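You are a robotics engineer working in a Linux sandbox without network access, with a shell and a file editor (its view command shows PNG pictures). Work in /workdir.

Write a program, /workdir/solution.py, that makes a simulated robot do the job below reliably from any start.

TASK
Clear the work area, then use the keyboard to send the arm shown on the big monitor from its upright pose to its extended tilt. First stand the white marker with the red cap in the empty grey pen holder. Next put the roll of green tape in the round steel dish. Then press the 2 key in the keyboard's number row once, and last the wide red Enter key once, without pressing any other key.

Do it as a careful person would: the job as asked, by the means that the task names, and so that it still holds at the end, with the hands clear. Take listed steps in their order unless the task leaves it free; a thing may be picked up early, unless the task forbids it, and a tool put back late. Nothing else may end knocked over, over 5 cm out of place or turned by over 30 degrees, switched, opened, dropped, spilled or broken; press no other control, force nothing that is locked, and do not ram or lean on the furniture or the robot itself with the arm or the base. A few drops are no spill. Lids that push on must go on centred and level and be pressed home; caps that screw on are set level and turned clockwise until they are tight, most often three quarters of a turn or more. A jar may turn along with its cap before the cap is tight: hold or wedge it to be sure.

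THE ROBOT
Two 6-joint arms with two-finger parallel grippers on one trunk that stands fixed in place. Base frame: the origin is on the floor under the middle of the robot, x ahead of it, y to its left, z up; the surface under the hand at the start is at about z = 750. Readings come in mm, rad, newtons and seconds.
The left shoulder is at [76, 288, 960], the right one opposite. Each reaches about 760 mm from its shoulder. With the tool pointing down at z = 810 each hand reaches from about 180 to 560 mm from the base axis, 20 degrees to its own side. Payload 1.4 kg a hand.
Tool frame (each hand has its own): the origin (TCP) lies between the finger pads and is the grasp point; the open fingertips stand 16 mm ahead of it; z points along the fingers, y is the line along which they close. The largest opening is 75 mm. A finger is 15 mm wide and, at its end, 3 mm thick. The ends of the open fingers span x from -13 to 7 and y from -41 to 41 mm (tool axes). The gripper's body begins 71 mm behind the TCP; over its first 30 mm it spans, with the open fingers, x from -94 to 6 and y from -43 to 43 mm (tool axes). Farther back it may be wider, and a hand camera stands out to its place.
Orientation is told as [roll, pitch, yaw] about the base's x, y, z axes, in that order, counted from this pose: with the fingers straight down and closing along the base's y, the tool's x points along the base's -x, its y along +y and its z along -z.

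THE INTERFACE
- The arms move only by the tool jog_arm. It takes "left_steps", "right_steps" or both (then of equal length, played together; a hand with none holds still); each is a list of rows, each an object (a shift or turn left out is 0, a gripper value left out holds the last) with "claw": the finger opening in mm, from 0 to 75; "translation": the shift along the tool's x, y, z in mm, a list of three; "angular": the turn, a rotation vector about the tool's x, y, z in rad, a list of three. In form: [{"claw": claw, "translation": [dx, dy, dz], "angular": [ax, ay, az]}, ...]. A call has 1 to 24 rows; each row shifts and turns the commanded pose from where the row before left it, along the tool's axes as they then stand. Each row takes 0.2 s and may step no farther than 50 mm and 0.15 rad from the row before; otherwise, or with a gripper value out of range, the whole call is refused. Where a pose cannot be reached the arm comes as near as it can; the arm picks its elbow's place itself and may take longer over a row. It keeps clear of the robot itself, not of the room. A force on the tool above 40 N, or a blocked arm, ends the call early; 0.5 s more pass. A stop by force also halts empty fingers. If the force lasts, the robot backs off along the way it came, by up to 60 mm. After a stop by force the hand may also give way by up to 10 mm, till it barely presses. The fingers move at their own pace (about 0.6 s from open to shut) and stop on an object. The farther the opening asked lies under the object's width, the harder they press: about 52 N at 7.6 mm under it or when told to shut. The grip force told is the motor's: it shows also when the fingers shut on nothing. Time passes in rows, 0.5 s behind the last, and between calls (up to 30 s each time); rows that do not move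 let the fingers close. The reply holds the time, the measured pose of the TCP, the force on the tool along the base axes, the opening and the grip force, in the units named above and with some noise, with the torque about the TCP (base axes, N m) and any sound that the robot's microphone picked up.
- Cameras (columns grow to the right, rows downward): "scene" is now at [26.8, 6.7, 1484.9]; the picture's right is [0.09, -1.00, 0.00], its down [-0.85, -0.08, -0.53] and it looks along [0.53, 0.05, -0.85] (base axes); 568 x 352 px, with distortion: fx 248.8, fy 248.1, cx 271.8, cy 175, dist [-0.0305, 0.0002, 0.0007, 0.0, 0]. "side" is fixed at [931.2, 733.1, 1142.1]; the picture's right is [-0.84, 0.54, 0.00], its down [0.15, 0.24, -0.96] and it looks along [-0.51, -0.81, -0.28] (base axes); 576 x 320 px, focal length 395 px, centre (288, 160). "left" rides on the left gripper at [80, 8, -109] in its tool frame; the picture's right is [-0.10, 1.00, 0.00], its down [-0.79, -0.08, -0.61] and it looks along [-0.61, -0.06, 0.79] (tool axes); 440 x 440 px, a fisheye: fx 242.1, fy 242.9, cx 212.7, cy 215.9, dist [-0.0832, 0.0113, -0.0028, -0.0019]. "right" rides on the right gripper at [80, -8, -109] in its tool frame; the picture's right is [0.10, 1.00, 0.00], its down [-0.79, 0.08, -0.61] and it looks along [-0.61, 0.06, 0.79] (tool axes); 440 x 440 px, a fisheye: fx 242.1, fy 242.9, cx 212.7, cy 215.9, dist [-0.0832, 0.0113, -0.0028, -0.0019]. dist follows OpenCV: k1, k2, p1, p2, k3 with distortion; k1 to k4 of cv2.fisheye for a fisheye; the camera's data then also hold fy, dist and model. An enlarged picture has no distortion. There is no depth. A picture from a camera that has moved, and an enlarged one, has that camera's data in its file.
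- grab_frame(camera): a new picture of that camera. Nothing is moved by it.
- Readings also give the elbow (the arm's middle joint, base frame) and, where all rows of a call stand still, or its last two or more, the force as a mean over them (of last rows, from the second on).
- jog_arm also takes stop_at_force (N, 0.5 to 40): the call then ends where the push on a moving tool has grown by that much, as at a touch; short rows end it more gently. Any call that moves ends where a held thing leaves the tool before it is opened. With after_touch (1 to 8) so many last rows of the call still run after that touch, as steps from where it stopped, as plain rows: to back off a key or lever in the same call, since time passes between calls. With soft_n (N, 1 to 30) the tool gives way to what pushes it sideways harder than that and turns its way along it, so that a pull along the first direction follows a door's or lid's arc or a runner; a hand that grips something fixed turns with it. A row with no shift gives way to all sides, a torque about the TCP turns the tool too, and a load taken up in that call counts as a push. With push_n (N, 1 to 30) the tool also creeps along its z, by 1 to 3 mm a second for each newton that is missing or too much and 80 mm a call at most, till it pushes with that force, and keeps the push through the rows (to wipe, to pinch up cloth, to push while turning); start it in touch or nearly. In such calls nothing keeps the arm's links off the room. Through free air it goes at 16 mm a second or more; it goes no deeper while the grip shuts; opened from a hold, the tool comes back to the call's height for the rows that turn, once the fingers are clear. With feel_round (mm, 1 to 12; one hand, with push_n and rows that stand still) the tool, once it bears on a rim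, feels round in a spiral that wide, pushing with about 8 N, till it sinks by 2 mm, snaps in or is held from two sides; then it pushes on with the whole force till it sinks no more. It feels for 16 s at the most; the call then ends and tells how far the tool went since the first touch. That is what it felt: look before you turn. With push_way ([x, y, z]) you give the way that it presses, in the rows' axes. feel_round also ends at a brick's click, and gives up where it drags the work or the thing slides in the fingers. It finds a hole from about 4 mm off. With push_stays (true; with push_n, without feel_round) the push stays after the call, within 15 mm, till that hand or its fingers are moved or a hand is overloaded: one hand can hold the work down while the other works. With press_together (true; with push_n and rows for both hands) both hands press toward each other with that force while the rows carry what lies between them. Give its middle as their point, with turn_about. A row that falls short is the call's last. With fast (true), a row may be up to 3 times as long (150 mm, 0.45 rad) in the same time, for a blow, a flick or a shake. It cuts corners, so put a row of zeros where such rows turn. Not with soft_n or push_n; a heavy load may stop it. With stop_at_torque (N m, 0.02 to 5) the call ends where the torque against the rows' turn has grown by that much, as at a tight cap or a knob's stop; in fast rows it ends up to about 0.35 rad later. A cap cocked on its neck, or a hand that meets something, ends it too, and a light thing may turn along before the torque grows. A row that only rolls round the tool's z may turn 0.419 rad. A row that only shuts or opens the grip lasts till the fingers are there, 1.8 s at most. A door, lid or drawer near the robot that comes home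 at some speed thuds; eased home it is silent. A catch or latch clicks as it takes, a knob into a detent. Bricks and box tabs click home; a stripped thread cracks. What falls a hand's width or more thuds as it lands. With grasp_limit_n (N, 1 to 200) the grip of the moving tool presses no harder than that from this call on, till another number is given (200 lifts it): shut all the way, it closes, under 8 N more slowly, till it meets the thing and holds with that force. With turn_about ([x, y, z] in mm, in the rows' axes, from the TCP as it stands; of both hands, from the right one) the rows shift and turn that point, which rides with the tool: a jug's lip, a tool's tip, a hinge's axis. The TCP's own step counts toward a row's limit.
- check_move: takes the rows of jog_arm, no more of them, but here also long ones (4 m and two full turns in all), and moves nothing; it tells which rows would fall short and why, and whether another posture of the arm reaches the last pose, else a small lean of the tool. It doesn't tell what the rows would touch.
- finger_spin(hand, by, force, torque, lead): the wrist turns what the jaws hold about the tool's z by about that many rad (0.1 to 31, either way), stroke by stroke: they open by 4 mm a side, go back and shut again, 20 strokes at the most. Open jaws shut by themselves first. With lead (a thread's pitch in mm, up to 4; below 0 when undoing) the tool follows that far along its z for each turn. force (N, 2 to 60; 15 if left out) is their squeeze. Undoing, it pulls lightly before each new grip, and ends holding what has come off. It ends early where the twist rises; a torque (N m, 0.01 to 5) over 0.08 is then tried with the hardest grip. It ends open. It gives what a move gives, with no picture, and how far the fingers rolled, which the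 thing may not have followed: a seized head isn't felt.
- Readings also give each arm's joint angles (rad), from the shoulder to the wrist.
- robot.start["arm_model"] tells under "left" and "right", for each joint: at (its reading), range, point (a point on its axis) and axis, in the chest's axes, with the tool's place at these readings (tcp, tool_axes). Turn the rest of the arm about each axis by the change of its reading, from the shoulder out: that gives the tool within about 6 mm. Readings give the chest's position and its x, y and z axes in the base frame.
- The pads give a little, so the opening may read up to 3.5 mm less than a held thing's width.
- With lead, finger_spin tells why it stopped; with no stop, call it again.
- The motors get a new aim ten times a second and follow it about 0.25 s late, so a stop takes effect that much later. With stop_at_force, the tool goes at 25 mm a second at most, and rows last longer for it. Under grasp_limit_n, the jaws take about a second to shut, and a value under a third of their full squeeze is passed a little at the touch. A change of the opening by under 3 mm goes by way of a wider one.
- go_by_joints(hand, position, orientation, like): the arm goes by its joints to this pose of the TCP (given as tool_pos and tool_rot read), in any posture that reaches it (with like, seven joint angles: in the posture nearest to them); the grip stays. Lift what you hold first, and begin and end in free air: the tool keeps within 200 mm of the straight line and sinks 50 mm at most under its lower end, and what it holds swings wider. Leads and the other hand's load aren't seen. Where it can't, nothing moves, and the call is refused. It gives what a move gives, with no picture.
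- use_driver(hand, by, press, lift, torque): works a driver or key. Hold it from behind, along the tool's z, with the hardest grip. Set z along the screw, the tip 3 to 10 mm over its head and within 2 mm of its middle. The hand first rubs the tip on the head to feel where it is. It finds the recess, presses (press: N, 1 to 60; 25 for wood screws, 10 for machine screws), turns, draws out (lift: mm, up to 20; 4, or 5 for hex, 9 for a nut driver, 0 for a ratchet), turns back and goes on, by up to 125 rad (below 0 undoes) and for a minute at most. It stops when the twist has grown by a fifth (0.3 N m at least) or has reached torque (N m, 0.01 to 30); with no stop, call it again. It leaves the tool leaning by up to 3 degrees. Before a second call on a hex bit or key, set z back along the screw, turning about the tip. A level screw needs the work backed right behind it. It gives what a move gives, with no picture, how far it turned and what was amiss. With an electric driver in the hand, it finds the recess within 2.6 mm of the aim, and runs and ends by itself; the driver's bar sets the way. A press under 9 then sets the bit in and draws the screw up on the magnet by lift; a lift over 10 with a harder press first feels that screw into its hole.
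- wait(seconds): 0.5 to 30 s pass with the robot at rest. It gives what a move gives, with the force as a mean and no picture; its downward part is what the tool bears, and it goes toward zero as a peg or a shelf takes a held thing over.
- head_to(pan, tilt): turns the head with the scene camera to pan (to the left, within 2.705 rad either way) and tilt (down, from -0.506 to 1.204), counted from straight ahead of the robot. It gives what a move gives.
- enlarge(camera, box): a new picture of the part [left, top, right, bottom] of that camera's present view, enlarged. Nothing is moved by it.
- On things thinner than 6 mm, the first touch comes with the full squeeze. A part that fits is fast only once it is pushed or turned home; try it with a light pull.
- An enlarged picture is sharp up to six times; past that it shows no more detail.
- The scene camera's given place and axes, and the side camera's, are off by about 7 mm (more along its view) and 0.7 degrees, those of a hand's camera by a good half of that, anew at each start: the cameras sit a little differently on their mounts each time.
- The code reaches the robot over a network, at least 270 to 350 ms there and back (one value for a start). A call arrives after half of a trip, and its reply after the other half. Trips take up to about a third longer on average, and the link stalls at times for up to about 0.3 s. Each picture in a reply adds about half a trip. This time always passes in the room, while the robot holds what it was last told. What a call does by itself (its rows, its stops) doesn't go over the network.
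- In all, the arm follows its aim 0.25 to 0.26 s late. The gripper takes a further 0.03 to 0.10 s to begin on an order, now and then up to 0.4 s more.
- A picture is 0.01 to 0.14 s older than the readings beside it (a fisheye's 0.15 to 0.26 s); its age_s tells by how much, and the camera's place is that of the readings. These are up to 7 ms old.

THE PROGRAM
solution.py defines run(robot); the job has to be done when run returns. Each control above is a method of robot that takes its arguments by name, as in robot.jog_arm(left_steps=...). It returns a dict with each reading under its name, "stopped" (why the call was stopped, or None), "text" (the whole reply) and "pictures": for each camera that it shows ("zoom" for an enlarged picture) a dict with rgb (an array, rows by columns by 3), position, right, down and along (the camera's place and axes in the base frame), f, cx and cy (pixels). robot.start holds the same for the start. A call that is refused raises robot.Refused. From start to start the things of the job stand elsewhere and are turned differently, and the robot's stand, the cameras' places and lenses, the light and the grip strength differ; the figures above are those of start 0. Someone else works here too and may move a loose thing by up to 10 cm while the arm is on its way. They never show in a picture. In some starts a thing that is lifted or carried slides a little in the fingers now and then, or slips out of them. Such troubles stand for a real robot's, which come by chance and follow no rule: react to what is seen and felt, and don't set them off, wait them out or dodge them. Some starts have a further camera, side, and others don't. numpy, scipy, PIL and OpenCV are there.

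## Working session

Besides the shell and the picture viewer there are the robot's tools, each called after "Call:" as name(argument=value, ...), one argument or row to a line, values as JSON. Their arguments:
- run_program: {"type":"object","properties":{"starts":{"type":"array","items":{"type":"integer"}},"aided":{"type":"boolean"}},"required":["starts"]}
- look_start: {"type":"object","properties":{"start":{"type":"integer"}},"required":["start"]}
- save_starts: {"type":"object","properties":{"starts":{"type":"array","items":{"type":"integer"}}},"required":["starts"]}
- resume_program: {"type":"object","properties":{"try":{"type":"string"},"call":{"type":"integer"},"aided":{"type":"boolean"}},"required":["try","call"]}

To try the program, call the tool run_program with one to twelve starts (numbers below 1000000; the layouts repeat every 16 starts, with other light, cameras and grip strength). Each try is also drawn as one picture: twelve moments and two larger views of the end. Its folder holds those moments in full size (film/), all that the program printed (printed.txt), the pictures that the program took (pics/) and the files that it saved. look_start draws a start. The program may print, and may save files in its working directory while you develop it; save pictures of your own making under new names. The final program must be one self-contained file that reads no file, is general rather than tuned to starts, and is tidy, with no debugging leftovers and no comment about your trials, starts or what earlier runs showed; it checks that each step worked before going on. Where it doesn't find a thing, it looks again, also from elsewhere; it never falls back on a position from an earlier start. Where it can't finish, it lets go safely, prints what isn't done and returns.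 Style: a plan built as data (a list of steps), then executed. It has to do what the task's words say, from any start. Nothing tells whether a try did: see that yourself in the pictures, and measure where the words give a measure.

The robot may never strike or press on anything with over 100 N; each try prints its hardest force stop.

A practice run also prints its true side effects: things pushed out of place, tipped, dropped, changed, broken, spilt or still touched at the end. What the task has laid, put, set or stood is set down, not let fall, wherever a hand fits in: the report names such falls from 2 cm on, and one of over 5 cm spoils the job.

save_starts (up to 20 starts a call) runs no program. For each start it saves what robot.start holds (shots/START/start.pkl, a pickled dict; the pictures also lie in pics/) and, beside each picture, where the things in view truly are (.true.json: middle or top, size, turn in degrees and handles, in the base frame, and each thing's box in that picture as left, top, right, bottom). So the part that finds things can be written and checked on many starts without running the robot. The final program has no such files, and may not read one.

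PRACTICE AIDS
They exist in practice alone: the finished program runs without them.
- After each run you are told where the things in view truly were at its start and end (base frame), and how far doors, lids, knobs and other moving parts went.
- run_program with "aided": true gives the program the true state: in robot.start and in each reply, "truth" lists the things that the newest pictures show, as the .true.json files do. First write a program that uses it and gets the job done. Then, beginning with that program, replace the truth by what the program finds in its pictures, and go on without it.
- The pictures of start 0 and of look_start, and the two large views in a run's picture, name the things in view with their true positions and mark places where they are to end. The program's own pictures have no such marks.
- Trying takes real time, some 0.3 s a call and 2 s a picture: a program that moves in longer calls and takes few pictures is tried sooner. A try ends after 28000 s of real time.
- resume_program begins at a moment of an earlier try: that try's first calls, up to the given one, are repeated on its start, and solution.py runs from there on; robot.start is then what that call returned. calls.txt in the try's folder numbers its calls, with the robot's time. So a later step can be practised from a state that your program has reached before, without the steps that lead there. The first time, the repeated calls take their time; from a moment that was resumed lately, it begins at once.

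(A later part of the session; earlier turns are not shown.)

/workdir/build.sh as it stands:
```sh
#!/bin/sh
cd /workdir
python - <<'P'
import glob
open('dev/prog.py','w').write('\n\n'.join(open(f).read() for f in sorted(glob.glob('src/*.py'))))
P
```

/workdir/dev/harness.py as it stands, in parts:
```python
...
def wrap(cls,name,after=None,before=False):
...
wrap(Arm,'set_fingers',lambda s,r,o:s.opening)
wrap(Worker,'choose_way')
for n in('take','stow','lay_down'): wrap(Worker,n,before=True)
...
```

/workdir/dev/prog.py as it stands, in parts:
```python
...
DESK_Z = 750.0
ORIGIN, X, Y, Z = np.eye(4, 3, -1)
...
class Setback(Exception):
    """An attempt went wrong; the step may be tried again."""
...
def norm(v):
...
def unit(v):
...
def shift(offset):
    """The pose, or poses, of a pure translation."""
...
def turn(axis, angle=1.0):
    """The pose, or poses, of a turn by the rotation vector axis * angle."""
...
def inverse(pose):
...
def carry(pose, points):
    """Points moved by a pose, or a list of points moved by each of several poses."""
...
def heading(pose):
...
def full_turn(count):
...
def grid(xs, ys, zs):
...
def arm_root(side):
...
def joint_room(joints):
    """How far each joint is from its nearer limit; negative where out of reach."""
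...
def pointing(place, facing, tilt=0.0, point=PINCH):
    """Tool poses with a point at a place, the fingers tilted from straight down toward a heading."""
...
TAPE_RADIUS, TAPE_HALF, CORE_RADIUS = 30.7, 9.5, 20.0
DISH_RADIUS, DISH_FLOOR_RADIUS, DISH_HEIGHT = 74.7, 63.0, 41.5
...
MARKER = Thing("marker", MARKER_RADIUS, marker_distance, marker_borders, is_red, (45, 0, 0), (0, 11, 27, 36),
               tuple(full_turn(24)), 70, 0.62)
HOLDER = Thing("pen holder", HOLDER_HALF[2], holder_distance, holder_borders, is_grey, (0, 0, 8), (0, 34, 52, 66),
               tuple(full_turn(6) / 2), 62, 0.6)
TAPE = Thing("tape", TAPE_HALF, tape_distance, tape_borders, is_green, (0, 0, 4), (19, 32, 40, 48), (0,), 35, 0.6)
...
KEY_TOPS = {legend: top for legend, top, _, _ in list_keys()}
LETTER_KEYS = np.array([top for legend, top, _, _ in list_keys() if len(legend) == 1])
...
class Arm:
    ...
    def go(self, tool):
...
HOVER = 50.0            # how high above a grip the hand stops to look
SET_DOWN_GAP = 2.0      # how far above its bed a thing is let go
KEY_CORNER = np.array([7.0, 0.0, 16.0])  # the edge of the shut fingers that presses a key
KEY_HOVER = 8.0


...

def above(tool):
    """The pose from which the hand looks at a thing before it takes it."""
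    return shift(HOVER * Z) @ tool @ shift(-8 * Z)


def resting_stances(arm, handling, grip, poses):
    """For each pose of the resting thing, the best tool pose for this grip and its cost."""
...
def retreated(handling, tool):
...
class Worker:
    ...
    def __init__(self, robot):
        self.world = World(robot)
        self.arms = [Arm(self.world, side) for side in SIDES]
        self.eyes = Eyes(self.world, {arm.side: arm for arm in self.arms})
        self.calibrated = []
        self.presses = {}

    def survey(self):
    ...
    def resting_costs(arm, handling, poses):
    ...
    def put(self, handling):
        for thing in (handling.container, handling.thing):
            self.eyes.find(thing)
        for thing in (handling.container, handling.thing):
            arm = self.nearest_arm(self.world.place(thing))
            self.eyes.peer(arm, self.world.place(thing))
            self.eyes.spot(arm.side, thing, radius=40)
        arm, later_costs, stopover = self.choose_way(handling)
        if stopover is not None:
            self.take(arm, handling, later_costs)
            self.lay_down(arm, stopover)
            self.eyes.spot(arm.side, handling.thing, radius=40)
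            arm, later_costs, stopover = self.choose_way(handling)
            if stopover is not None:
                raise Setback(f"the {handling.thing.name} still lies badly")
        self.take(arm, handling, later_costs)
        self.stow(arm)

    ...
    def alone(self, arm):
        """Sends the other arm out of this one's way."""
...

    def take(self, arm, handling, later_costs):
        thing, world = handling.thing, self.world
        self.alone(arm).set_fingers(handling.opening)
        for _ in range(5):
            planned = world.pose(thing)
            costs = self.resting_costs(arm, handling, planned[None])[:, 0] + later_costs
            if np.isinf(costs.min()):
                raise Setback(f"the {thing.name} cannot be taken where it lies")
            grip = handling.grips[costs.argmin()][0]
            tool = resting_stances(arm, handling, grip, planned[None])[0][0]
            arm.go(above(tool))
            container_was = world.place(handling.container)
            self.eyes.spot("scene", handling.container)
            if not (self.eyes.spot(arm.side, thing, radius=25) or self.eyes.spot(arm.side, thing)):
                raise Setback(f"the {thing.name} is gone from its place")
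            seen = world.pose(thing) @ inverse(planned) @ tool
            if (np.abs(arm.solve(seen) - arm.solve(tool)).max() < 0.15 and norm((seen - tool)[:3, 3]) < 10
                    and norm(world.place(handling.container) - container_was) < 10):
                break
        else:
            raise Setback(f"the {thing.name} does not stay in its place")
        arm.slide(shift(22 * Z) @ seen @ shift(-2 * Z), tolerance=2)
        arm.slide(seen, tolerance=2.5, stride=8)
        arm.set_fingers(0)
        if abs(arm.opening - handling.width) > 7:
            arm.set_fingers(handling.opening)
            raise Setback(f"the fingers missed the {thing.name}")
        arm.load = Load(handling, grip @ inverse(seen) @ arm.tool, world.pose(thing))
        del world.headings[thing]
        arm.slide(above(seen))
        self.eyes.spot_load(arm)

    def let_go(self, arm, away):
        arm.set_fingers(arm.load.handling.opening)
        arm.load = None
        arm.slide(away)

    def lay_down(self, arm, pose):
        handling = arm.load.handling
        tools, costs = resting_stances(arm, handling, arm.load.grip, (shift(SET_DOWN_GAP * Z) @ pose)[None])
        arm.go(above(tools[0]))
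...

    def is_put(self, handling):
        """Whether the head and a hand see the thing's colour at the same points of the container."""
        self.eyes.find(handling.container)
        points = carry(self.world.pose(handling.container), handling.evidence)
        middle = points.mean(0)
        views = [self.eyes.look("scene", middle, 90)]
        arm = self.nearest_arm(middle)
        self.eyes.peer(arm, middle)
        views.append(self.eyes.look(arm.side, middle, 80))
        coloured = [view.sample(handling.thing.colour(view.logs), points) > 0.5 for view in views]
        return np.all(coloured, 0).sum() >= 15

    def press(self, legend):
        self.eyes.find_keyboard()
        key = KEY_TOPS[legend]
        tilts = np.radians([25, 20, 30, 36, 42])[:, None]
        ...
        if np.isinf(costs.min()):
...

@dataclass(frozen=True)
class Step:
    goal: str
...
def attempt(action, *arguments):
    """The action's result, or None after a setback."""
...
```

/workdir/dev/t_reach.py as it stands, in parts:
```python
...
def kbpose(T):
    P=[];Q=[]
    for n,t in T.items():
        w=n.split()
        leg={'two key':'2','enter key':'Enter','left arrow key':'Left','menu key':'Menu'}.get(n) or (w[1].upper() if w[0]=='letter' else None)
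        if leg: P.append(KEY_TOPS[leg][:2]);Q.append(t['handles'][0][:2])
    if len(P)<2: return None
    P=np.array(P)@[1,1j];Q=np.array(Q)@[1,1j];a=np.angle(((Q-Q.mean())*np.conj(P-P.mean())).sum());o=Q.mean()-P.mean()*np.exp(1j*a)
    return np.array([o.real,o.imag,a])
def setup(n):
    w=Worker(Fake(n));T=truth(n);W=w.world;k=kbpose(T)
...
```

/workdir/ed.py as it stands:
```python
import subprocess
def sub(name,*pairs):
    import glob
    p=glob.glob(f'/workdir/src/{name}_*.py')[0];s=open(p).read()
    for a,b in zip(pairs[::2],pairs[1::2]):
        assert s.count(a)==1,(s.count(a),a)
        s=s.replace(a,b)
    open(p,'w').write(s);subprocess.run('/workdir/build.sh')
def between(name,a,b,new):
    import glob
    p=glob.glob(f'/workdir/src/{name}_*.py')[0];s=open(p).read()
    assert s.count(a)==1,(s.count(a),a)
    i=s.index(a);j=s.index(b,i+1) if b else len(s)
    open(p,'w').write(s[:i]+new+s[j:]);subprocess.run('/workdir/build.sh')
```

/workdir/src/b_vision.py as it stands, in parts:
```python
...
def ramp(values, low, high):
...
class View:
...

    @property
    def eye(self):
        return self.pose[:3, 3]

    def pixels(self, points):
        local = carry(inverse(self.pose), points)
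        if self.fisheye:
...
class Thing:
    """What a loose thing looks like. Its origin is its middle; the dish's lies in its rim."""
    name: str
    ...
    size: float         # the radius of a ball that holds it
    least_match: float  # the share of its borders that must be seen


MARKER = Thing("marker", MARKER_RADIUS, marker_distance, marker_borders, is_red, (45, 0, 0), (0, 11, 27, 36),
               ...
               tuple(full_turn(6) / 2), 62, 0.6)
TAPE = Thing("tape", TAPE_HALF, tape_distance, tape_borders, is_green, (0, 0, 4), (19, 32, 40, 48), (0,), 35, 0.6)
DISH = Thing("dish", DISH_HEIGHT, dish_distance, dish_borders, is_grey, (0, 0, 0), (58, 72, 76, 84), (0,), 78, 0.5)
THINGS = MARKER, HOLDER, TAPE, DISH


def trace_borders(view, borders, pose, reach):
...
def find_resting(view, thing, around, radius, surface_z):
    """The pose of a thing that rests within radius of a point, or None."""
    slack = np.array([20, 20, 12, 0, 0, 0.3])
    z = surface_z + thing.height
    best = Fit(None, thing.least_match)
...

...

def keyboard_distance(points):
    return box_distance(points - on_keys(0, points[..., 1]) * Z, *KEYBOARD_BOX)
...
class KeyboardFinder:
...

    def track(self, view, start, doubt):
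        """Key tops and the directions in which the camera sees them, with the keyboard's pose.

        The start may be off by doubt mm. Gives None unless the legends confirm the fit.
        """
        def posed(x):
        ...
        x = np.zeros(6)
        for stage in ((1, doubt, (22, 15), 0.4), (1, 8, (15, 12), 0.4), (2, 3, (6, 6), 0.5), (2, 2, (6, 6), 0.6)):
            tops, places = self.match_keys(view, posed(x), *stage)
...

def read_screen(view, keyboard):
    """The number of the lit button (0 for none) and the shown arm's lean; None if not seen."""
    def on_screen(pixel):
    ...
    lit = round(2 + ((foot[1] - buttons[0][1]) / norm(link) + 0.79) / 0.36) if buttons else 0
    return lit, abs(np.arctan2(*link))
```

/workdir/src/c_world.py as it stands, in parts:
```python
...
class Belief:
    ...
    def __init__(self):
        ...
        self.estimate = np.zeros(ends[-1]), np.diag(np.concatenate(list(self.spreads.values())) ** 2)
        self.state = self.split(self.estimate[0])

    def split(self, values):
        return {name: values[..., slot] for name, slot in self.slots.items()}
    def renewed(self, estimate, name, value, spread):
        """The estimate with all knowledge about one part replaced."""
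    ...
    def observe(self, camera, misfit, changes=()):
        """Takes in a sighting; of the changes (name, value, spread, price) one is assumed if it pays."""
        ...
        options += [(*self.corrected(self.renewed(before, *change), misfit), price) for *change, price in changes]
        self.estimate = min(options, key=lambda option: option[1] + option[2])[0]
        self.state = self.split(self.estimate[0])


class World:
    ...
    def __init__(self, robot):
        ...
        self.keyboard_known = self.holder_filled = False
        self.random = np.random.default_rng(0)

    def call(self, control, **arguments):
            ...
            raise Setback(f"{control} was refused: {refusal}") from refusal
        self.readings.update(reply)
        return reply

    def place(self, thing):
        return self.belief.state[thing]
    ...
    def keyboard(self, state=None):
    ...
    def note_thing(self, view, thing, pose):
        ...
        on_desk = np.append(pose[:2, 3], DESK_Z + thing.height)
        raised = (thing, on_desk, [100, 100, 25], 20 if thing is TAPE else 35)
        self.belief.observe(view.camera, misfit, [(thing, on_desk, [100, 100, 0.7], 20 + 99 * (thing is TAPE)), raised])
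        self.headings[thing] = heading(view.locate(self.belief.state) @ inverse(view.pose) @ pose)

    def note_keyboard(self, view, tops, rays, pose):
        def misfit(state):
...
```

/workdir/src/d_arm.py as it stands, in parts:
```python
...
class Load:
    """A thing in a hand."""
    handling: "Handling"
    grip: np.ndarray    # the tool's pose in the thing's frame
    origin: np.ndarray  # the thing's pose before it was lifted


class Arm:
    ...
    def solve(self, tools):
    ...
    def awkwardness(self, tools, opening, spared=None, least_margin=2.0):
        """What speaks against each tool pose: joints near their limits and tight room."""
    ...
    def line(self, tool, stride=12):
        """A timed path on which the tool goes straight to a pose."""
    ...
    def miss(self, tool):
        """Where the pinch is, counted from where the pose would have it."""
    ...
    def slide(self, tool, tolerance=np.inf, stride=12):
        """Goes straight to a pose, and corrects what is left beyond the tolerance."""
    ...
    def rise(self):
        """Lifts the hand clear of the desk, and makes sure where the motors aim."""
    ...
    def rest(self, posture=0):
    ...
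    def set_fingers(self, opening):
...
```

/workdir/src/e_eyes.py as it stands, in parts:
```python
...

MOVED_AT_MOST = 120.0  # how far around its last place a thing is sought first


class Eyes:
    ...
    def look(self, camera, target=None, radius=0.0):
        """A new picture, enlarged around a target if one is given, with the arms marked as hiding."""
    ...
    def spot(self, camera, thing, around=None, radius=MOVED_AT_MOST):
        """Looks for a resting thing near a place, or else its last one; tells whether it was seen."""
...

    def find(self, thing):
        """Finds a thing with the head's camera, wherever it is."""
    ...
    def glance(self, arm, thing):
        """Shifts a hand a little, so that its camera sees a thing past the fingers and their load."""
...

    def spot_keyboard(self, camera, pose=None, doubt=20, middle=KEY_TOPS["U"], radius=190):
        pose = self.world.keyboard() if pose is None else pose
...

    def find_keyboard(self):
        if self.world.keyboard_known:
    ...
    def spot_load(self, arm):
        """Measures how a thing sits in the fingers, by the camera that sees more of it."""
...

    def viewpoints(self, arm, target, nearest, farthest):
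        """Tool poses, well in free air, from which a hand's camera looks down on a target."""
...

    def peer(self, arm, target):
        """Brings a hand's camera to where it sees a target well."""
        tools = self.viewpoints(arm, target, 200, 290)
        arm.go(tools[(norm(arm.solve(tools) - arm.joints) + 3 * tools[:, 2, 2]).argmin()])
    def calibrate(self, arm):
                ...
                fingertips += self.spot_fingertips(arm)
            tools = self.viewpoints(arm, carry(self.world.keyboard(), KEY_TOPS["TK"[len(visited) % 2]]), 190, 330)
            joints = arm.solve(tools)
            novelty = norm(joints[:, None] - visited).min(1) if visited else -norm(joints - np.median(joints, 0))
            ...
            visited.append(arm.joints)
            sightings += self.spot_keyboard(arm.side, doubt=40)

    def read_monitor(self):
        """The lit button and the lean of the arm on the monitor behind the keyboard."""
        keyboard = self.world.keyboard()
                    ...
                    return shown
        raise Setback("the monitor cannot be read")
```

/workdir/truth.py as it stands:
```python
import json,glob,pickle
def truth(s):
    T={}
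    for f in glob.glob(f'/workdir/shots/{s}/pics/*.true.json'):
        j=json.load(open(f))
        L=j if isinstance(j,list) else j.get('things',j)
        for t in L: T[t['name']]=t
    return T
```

```bash
cd /workdir; cp -r src /tmp/src_007; python - <<'P'
from ed import *
# ---- vision
sub('b',
'''    least_match: float  # the share of its borders that must be seen
''','''    least_match: float  # the share of its borders that must be seen
    footing: float = 0.7  # how far from the desk's top the surface under it may well lie
''',
'''TAPE = Thing("tape", TAPE_HALF, tape_distance, tape_borders, is_green, (0, 0, 4), (19, 32, 40, 48), (0,), 35, 0.6)
DISH = Thing("dish", DISH_HEIGHT, dish_distance, dish_borders, is_grey, (0, 0, 0), (58, 72, 76, 84), (0,), 78, 0.5)
''','''TAPE = Thing("tape", TAPE_HALF, tape_distance, tape_borders, is_green, (0, 0, 4), (19, 32, 40, 48),
             (0,), 35, 0.6, footing=25)
DISH = Thing("dish", DISH_HEIGHT, dish_distance, dish_borders, is_grey, (0, 0, 0), (58, 72, 76, 84),
             (0,), 78, 0.5)
''',
'''    slack = np.array([20, 20, 12, 0, 0, 0.3])
''','''    slack = np.array([20, 20, 12, 0, 0, 0.3 if len(thing.headings) > 1 else 0])
''',
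'''def keyboard_distance(points):''','''def legible_letters(cameras):
    """How many letters appear large to a hand's camera, for its poses in the keyboard's frame."""
    toward = cameras[..., None, :3, 3] - LETTER_KEYS
    in_view = (unit(toward) * cameras[..., None, :3, 2]).sum(-1) < -0.6
    return (in_view & (toward[..., 2] / norm(toward) ** 2 > 0.0022)).sum(-1)


def keyboard_distance(points):''',
'''    def track(self, view, start, doubt):
        """Key tops and the directions in which the camera sees them, with the keyboard's pose.

        The start may be off by doubt mm. Gives None unless the legends confirm the fit.
''','''    def track(self, view, start):
        """Key tops and the directions in which the camera sees them, with the keyboard's pose.

        The start may be off by more than a key. Gives None unless the legends confirm the fit.
''','''((1, doubt, (22, 15), 0.4)''','''((1, 30, (22, 15), 0.4)''',
'''else None




# ---''','''else None


# ---''')
# ---- world
sub('c',
'''        self.state = self.split(self.estimate[0])

    def split(''','''
    @property
    def state(self):
        return self.split(self.estimate[0])

    def split(''',
'''option[1] + option[2])[0]
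        self.state = self.split(self.estimate[0])
''','''option[1] + option[2])[0]
''',
'''        raised = (thing, on_desk, [100, 100, 25], 20 if thing is TAPE else 35)
        self.belief.observe(view.camera, misfit, [(thing, on_desk, [100, 100, 0.7], 20 + 99 * (thing is TAPE)), raised])
''','''        moved, raised = (thing, on_desk, [100, 100, thing.footing], 20), (thing, on_desk, [100, 100, 25], 35)
        self.belief.observe(view.camera, misfit, [moved, raised])
''',
'''    def note_keyboard(''','''    def note_laid(self, thing, pose):
        self.belief.estimate = self.belief.renewed(self.belief.estimate, thing, pose[:3, 3], [10, 10, 3])
        self.headings[thing] = heading(pose)

    def note_keyboard(''')
sub('d','''    grip: np.ndarray    # the tool's pose in the thing's frame
    origin: np.ndarray  # the thing's pose before it was lifted
''','''    grip: np.ndarray      # the tool's pose in the thing's frame
    taken_at: np.ndarray  # the tool's pose when the fingers shut
''')
# ---- eyes
between('e','    def spot_keyboard(','    def find_keyboard(','''    def spot_keyboard(self, camera, pose=None):
        """Reads the keys near a pose, or else the last one; tells whether they were made out."""
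        pose = self.world.keyboard() if pose is None else pose
        view = self.look(camera, carry(pose, KEY_TOPS["U"]), 190)
        for error in AIMING_ERRORS if camera in self.arms else AIMING_ERRORS[:1]:
            sighting = self.keyboard_finder.track(view, view.pose @ turn(error) @ inverse(view.pose) @ pose)
            if sighting:
                self.world.note_keyboard(view, *sighting)
                return True
        return False

''')
sub('e','''MOVED_AT_MOST = 120.0  # how far around its last place a thing is sought first
''','''MOVED_AT_MOST = 120.0  # how far around its last place a thing is sought first
AIMING_ERRORS = sorted(grid(range(-2, 3), range(-1, 2), range(-1, 2)) * 0.07, key=norm)  # of a hand's camera
''')
between('e','    def viewpoints(','    def peer(','''    def viewpoints(self, arm, targets, nearest, farthest, count=2000):
        """Tool poses, well in free air, from which a hand's camera looks down on one of the targets."""
        target = self.world.random.choice(targets, count)
        away = target - arm_root(arm.side)
        swing, tilt, roll, distance = self.world.random.uniform(
            [-1.3, -0.4, -0.5, nearest], [1.3, 0.8, 0.5, farthest], (count, 4)).T
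        ahead = arm.mount[:3, 3] + distance[:, None] * unit(Z - 0.25 * X)
        tools = (shift(target) @ turn(Z, np.arctan2(away[:, 1], away[:, 0]) + swing) @ turn(X, roll)
                 @ pointing(ORIGIN, 0.0, tilt, ahead))
        steep = unit((tools @ arm.mount)[:, :3, 3] - target)[:, 2] > 0.55
        tools = tools[steep & (tools[:, 2, 3] > DESK_Z + 100)]
        costs = arm.awkwardness(tools, arm.opening, least_margin=50)
        if costs.min() > 2:
            raise Setback(f"the {arm.side} hand has no place to look from")
        return tools[costs < costs.min() + 0.5]

''')
sub('e','self.viewpoints(arm, target, 200, 290)','self.viewpoints(arm, [target], 200, 290)',
'''            tools = self.viewpoints(arm, carry(self.world.keyboard(), KEY_TOPS["TK"[len(visited) % 2]]), 190, 330)
''','''            tools = self.viewpoints(arm, carry(self.world.keyboard(), [KEY_TOPS[key] for key in "THIL"]), 190, 330)
''','self.spot_keyboard(arm.side, doubt=40)','self.spot_keyboard(arm.side)',
'''        """The lit button and the lean of the arm on the monitor behind the keyboard."""''',
'''        """The lit button and the lean of the arm on the monitor behind the keyboard; None if not seen."""''',
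'''        raise Setback("the monitor cannot be read")''','''        return None''')
# ---- job
sub('f','''def above(tool):
    """The pose from which the hand looks at a thing before it takes it."""
    return shift(HOVER * Z) @ tool @ shift(-8 * Z)
''','''def above(tool, height=HOVER):
    """A pose on the way down to a grip."""
    return shift(height * Z) @ tool @ shift(-0.15 * height * Z)
''','''        self.presses = {}
''','''        self.tried_stances = []  # at the keys
        self.strokes = []        # the legends of the keys that were aimed at ...
        self.clicks = []         # ... and of those that were heard to click
''','''            self.lay_down(arm, stopover)
            self.eyes.spot(''','''            tools, costs = resting_stances(arm, handling, arm.load.grip, stopover[None])
            self.lay_down(arm, tools[0] if np.isfinite(costs[0]) else arm.load.taken_at)
            self.eyes.spot(''')
between('f','    def take(self','    def is_put(','''    def take(self, arm, handling, later_costs):
        """Lifts a thing by the grip that suits both its present place and the next."""
        thing, world = handling.thing, self.world
        self.alone(arm).set_fingers(handling.opening)
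        for _ in range(5):
            pose = world.pose(thing)
            costs = self.resting_costs(arm, handling, pose[None])[:, 0] + later_costs
            if np.isinf(costs.min()):
                raise Setback(f"the {thing.name} cannot be taken where it lies")
            grip = handling.grips[costs.argmin()][0]
            approach = inverse(pose) @ resting_stances(arm, handling, grip, pose[None])[0][0]
            if self.close_in(arm, thing, approach):
                break
        else:
            raise Setback(f"the {thing.name} does not stay in its place")
        tool = world.pose(thing) @ approach
        arm.slide(tool, tolerance=2.5, stride=8)
        arm.set_fingers(0)
        if abs(arm.opening - handling.width) > 7:
            arm.set_fingers(handling.opening)
            raise Setback(f"the fingers missed the {thing.name}")
        arm.load = Load(handling, grip @ inverse(tool) @ arm.tool, arm.tool)
        del world.headings[thing]
        arm.slide(above(tool))
        self.eyes.spot_load(arm)

    def close_in(self, arm, thing, approach):
        """Nears a thing in stages, looking at each; tells whether it still lies as planned."""
        planned = self.world.pose(thing) @ approach

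        def lies_as_planned():
            if not (self.eyes.spot(arm.side, thing, radius=25) or self.eyes.spot(arm.side, thing)
                    or self.eyes.spot("scene", thing)):
                raise Setback(f"the {thing.name} is gone from its place")
            tool = self.world.pose(thing) @ approach
            return np.abs(arm.solve(tool) - arm.solve(planned)).max() < 0.15 and norm((tool - planned)[:3, 3]) < 10

        arm.go(above(planned))
        if not lies_as_planned():
            return False
        arm.slide(above(self.world.pose(thing) @ approach, 22), tolerance=2)
        if lies_as_planned():
            return True
        arm.slide(above(planned))
        return False

    def let_go(self, arm, away):
        arm.set_fingers(arm.load.handling.opening)
        arm.load = None
        arm.slide(away)

    def lay_down(self, arm, tool):
        thing, pose = arm.load.handling.thing, tool @ inverse(arm.load.grip)
        arm.go(above(tool))
        arm.slide(shift(SET_DOWN_GAP * Z) @ tool, tolerance=3)
        self.world.note_laid(thing, pose)
        self.let_go(arm, above(tool))

    def stow(self, arm):
        """Sets the load down in its container."""
        handling = arm.load.handling
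        thing, container = handling.thing, handling.container
        for _ in range(8):
            tool, cost = self.berth(arm, handling, arm.load.grip)
            if np.isinf(cost):
                raise Setback(f"the {container.name} is out of reach with this grip")
            berth = shift(-self.world.place(container)) @ tool @ inverse(arm.load.grip)
            if self.lower(arm, berth):
                self.let_go(arm, retreated(handling, arm.tool))
                self.world.holder_filled |= container is HOLDER
                return
        raise Setback(f"the {thing.name} could not be lined up with the {container.name}")

    def lower(self, arm, berth):
        """Brings the load to a berth in stages, looking at each; tells whether it stayed in line."""
        handling = arm.load.handling
        container, descent = handling.container, handling.descent

        def at(height):
            return shift(self.world.place(container) + height * Z) @ berth @ arm.load.grip

        def in_line(planned, tolerance):
            strayed = carry(planned - at(0), carry(inverse(arm.load.grip), handling.shape[:, :3]))
            room = joint_room(arm.solve(np.array([at(0), at(descent)])))
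            return norm(strayed).max() < tolerance and room.min() > -0.03

        planned = at(0)
        arm.go(at(descent))
        if not self.eyes.spot_with_both(arm, container):
            if not self.eyes.glance(arm, container):
                self.eyes.find(container)
            if in_line(planned, 8):
                arm.go(at(descent))
        if not in_line(planned, 8):
            return False
        if not self.eyes.spot_load(arm):
            raise Setback(f"it is not to be seen how the {handling.thing.name} sits in the fingers")
        if not in_line(planned, 10):
            return False
        planned = at(0)
        arm.slide(at(descent - 8), tolerance=2.5)
        arm.slide(at(descent - 28))
        self.eyes.spot_with_both(arm, container)
        self.eyes.spot_load(arm)
        if in_line(planned, 12):
            arm.slide(at(0), tolerance=4)
            if arm.miss(at(0))[2] < 10:
                return True
        arm.slide(shift(descent * Z) @ planned)
        return False

''')
between('f','    def press(self','@dataclass(frozen=True)\nclass Step','''    def choose_stance(self, legend):
        """An arm, and its tool's pose on a key in the keyboard's frame, unlike those tried before."""
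        tilts = np.radians([25, 20, 30, 36, 42])[:, None]
        stances = shift(KEY_TOPS[legend]) @ turn(Z, full_turn(72)) @ pointing(-1.5 * X, 0.0, tilts, KEY_CORNER)
        tools = self.world.keyboard() @ stances
        costs = np.array([arm.awkwardness(shift(4 * Z) @ tools, 0) + arm.awkwardness(shift(40 * Z) @ tools, 0)
                          + 3 * ramp(legible_letters(shift(KEY_HOVER * Z) @ stances @ arm.mount), 14, 4)
                          for arm in self.arms]) + ((tilts - tilts[0]) / 0.25) ** 2
        for tried in self.tried_stances:
            costs += 2 * ramp(norm(((stances - tried) @ shift(-100 * Z))[..., :3, 3]), 30, 0)
        if np.isinf(costs.min()):
            raise Setback(f"the {legend} key is out of reach")
        index, tilt, facing = np.unravel_index(costs.argmin(), costs.shape)
        self.tried_stances.append(stances[tilt, facing])
        return self.arms[index], stances[tilt, facing]

    def press(self, legend):
        """Presses a key with the edge of the shut fingers, unless it has clicked already."""
        def at(height):
            return shift(height * Z) @ self.world.keyboard() @ stance

        if legend in self.clicks:
            return
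        self.eyes.find_keyboard()
        arm, stance = self.choose_stance(legend)
        self.alone(arm).rise()
        arm.set_fingers(0)
        arm.go(at(40))
        for height in (40, 20) + (KEY_HOVER,) * 6:
            arm.slide(at(height), stride=6)
            if not self.eyes.spot_keyboard(arm.side):
                raise Setback("the hand's camera does not make out the keys")
            if norm(arm.miss(at(KEY_HOVER)) * [1, 1, 0.7]) < 2:
                break
        else:
            raise Setback(f"the fingers do not come to rest over the {legend} key")
        depth = KEY_STROKE + 2 * self.strokes.count(legend)
        self.strokes.append(legend)
        heights = [*np.linspace(KEY_HOVER, -depth, 5)[1:], -depth - 0.4, 3, 12, 25, 40]
        self.world.sounds.clear()
        attempt(arm.follow, arm.solve(np.array([at(height) for height in heights])))
        if any("click" in sound for sound in self.world.sounds):
            self.clicks.append(legend)

    def is_selected(self, legend):
        """Whether the key's button is lit on the monitor; where none is seen, whether the key clicked."""
        screen = self.eyes.read_monitor()
        return screen.button == int(legend) if screen and screen.button else legend in self.clicks

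    def is_tilted(self, legend):
        """Whether the arm on the monitor has leant over; where it is not seen, whether the key clicked."""
        for _ in range(3):
            self.world.call("wait", seconds=2)
            screen = self.eyes.read_monitor()
            if screen and screen.lean > EXTENDED_LEAN:
                return True
        return not screen and legend in self.clicks

    def withdraw(self):
        """Puts back what a hand still holds, and takes both arms to their rest."""
        for arm in self.arms:
            if arm.load:
                self.world.call("wait", seconds=1)
                if arm.opening < arm.load.handling.width / 2:
                    arm.load = None
            if arm.load:
                arm.rise()
                self.lay_down(arm, arm.load.taken_at)
            arm.rest()


''')
sub('f','''KEY_HOVER = 8.0
''','''KEY_HOVER = 8.0         # how high above a key the fingers stop for a last look
KEY_STROKE = 5.5        # how far below a key's top they are sent
EXTENDED_LEAN = np.radians(28)  # beyond this the arm on the monitor counts as tilted
''')
sub('c','''        self.random = np.random.default_rng(0)
''','''        self.sounds = []
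        self.random = np.random.default_rng(0)
''','''        self.readings.update(reply)
''','''        self.readings.update(reply)
        if reply.get("heard"):
            self.sounds.append(reply["heard"])
''')
sub('b','''def read_screen(view, keyboard):
    """The number of the lit button (0 for none) and the shown arm's lean; None if not seen."""''','''class Screen(NamedTuple):
    button: int  # the number of the lit one, 0 for none
    lean: float  # of the shown arm


def read_screen(view, keyboard):
    """What the monitor shows; None if its arm is not in the picture."""''','return lit, abs(np.arctan2(*link))','return Screen(lit, abs(np.arctan2(*link)))')
sub('e','''        """The lit button and the lean of the arm on the monitor behind the keyboard; None if not seen."""''','''        """What the monitor behind the keyboard shows; None if it cannot be made out."""''',
'''    def find(self, thing):''','''    def spot_with_both(self, arm, thing):
        """Looks for a thing with the head and with a hand; tells whether either saw it."""
        return any([self.spot("scene", thing), self.spot(arm.side, thing, radius=30)])

    def find(self, thing):''')
P
cat dev/t_reach.py | head -40
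```

```text
import sys,pickle,time
sys.path.insert(0,'/workdir')
from prog import *
import prog
from truth import truth
np.set_printoptions(precision=2,suppress=True,linewidth=170)
class Fake:
    class Refused(Exception): pass
    def __init__(s,n): s.start=pickle.load(open(f'/workdir/shots/{n}/start.pkl','rb'))
NAMES={MARKER:'marker pen',HOLDER:'pen holder',TAPE:'insulating tape',DISH:'steel parts dish'}
def kbpose(T):
    P=[];Q=[]
    for n,t in T.items():
        w=n.split()
        leg={'two key':'2','enter key':'Enter','left arrow key':'Left','menu key':'Menu'}.get(n) or (w[1].upper() if w[0]=='letter' else None)
        if leg: P.append(KEY_TOPS[leg][:2]);Q.append(t['handles'][0][:2])
    if len(P)<2: return None
    P=np.array(P)@[1,1j];Q=np.array(Q)@[1,1j];a=np.angle(((Q-Q.mean())*np.conj(P-P.mean())).sum());o=Q.mean()-P.mean()*np.exp(1j*a)
    return np.array([o.real,o.imag,a])
def setup(n):
    w=Worker(Fake(n));T=truth(n);W=w.world;k=kbpose(T)
    W.belief.state['keyboard']=k;W.keyboard_known=True
    for th,nm in NAMES.items():
        if nm in T: t=T[nm];p=np.array([*t['centre'][:2],t['foot_top_z'][0]+th.height]);y=np.radians(t['yaw'])
        else:
            p=carry(W.keyboard(),{TAPE:[393,126,775.5],DISH:[156,125,791.5]}[th]);y=0;print('guess',th.name)
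        W.belief.state[th]=p;W.headings[th]=y
    return w
if __name__=='__main__':
  for n in range(16):
    w=setup(n);W=w.world
    for h in (MARKER_IN_HOLDER,TAPE_IN_DISH):
        t=time.time()
        now=W.pose(h.thing)[None]
        tk=np.array([w.resting_costs(a,h,now)[:,0] for a in w.arms]);pt=np.array([w.berth_costs(a,h) for a in w.arms])
        c=tk+pt;i,g=np.unravel_index(c.argmin(),c.shape);G=h.grips[g][0];a=w.arms[i]
        s=f"{n} {h.thing.name[:4]} {a.side[0]} n={np.isfinite(c).sum()} {tk[i,g]:.1f}+{pt[i,g]:.1f} "
        if np.isfinite(c.min()):
            s+=f"end {carry(G,PINCH)[0]:.0f} face {-np.sign(G[0,0]):.0f} tilt {np.degrees(np.arcsin(-G[2,0])):.0f} {a.solve(resting_stances(a,h,G,now)[0][0])} {a.solve(w.berth(a,h,G)[0])}"
        else: s+=f"{tk.min(1)} {pt.min(1)}"
```

```bash
cd /workdir; python - <<'P'
from ed import *
sub('f','''        return np.all(coloured, 0).sum() >= 15
''','''        inside = np.all(coloured, 0).sum() >= 15
        if handling.container is HOLDER:
            self.world.holder_filled = inside
        return inside
''')
s=open('dev/t_reach.py').read()
s=s.replace("W.belief.state['keyboard']=k","W.belief.estimate[0][W.belief.slots['keyboard']]=k").replace("W.belief.state[th]=p","W.belief.estimate[0][W.belief.slots[th]]=p")
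open('dev/t_reach.py','w').write(s)
s=open('dev/harness.py').read()
s=s.replace("wrap(Worker,'choose_way')","for n in('choose_way','close_in','lower','choose_stance'): wrap(Worker,n)")
open('dev/harness.py','w').write(s)
P
cd dev; cat > t_stance.py <<'P'
from t_reach import *
for n in range(16):
    w=setup(n);w.world.holder_filled=True;del w.world.headings[MARKER],w.world.headings[TAPE]
    s=f'{n}'
    for k in ('2','Enter','Enter'):
        a,S=w.choose_stance(k);s+=f" | {k} {a.side[0]} face {np.degrees(np.arctan2(S[1,2],S[0,2])):.0f} tilt {np.degrees(np.arccos(-S[2,2])):.0f} leg {legible_letters(shift(8*Z)@S@a.mount)} c {a.awkwardness((shift(4*Z)@w.world.keyboard()@S)[None],0)[0]:.1f}"
    print(s)
P
python t_stance.py | grep -v guess
```

```text
0 | 2 l face 95 tilt 25 leg 33 c 0.0 | Enter l face 70 tilt 25 leg 16 c 0.0 | Enter l face 105 tilt 20 leg 13 c 0.0
1 | 2 l face 95 tilt 25 leg 33 c 0.0 | Enter l face 70 tilt 25 leg 16 c 0.0 | Enter l face 105 tilt 20 leg 13 c 0.0
2 | 2 l face 100 tilt 25 leg 32 c 0.0 | Enter l face 75 tilt 25 leg 16 c 0.0 | Enter l face 105 tilt 20 leg 13 c 0.0
3 | 2 l face 95 tilt 25 leg 33 c 0.0 | Enter l face 70 tilt 25 leg 16 c 0.0 | Enter l face 105 tilt 20 leg 13 c 0.0
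4 | 2 l face 100 tilt 25 leg 32 c 0.0 | Enter l face 75 tilt 25 leg 16 c 0.0 | Enter l face 105 tilt 20 leg 13 c 0.0
5 | 2 l face 100 tilt 25 leg 32 c 0.0 | Enter l face 75 tilt 25 leg 16 c 0.0 | Enter l face 105 tilt 20 leg 13 c 0.0
6 | 2 l face -45 tilt 25 leg 17 c 0.3 | Enter l face 65 tilt 25 leg 16 c 0.0 | Enter l face -55 tilt 25 leg 14 c 0.0
7 | 2 l face 115 tilt 25 leg 29 c 0.0 | Enter l face 65 tilt 25 leg 16 c 0.0 | Enter l face 105 tilt 20 leg 13 c 0.0
8 | 2 l face 100 tilt 25 leg 32 c 0.0 | Enter l face 75 tilt 25 leg 16 c 0.0 | Enter l face 105 tilt 20 leg 13 c 0.0
9 | 2 l face 100 tilt 25 leg 32 c 0.0 | Enter l face 75 tilt 25 leg 16 c 0.0 | Enter l face 105 tilt 20 leg 13 c 0.0
10 | 2 r face 145 tilt 30 leg 25 c 0.0 | Enter r face 80 tilt 25 leg 15 c 0.0 | Enter r face 55 tilt 30 leg 14 c 0.0
11 | 2 l face 95 tilt 25 leg 33 c 0.0 | Enter l face 70 tilt 25 leg 16 c 0.0 | Enter l face 105 tilt 20 leg 13 c 0.0
12 | 2 l face 105 tilt 25 leg 32 c 0.0 | Enter l face 90 tilt 25 leg 14 c 0.0 | Enter l face 65 tilt 30 leg 15 c 0.0
13 | 2 l face 100 tilt 25 leg 32 c 0.0 | Enter l face 75 tilt 25 leg 16 c 0.0 | Enter l face 105 tilt 20 leg 13 c 0.0
14 | 2 l face 95 tilt 25 leg 34 c 0.0 | Enter l face 70 tilt 25 leg 16 c 0.0 | Enter l face 105 tilt 20 leg 13 c 0.0
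15 | 2 l face 95 tilt 25 leg 33 c 0.0 | Enter l face 70 tilt 25 leg 16 c 0.0 | Enter l face 105 tilt 20 leg 13 c 0.0
```

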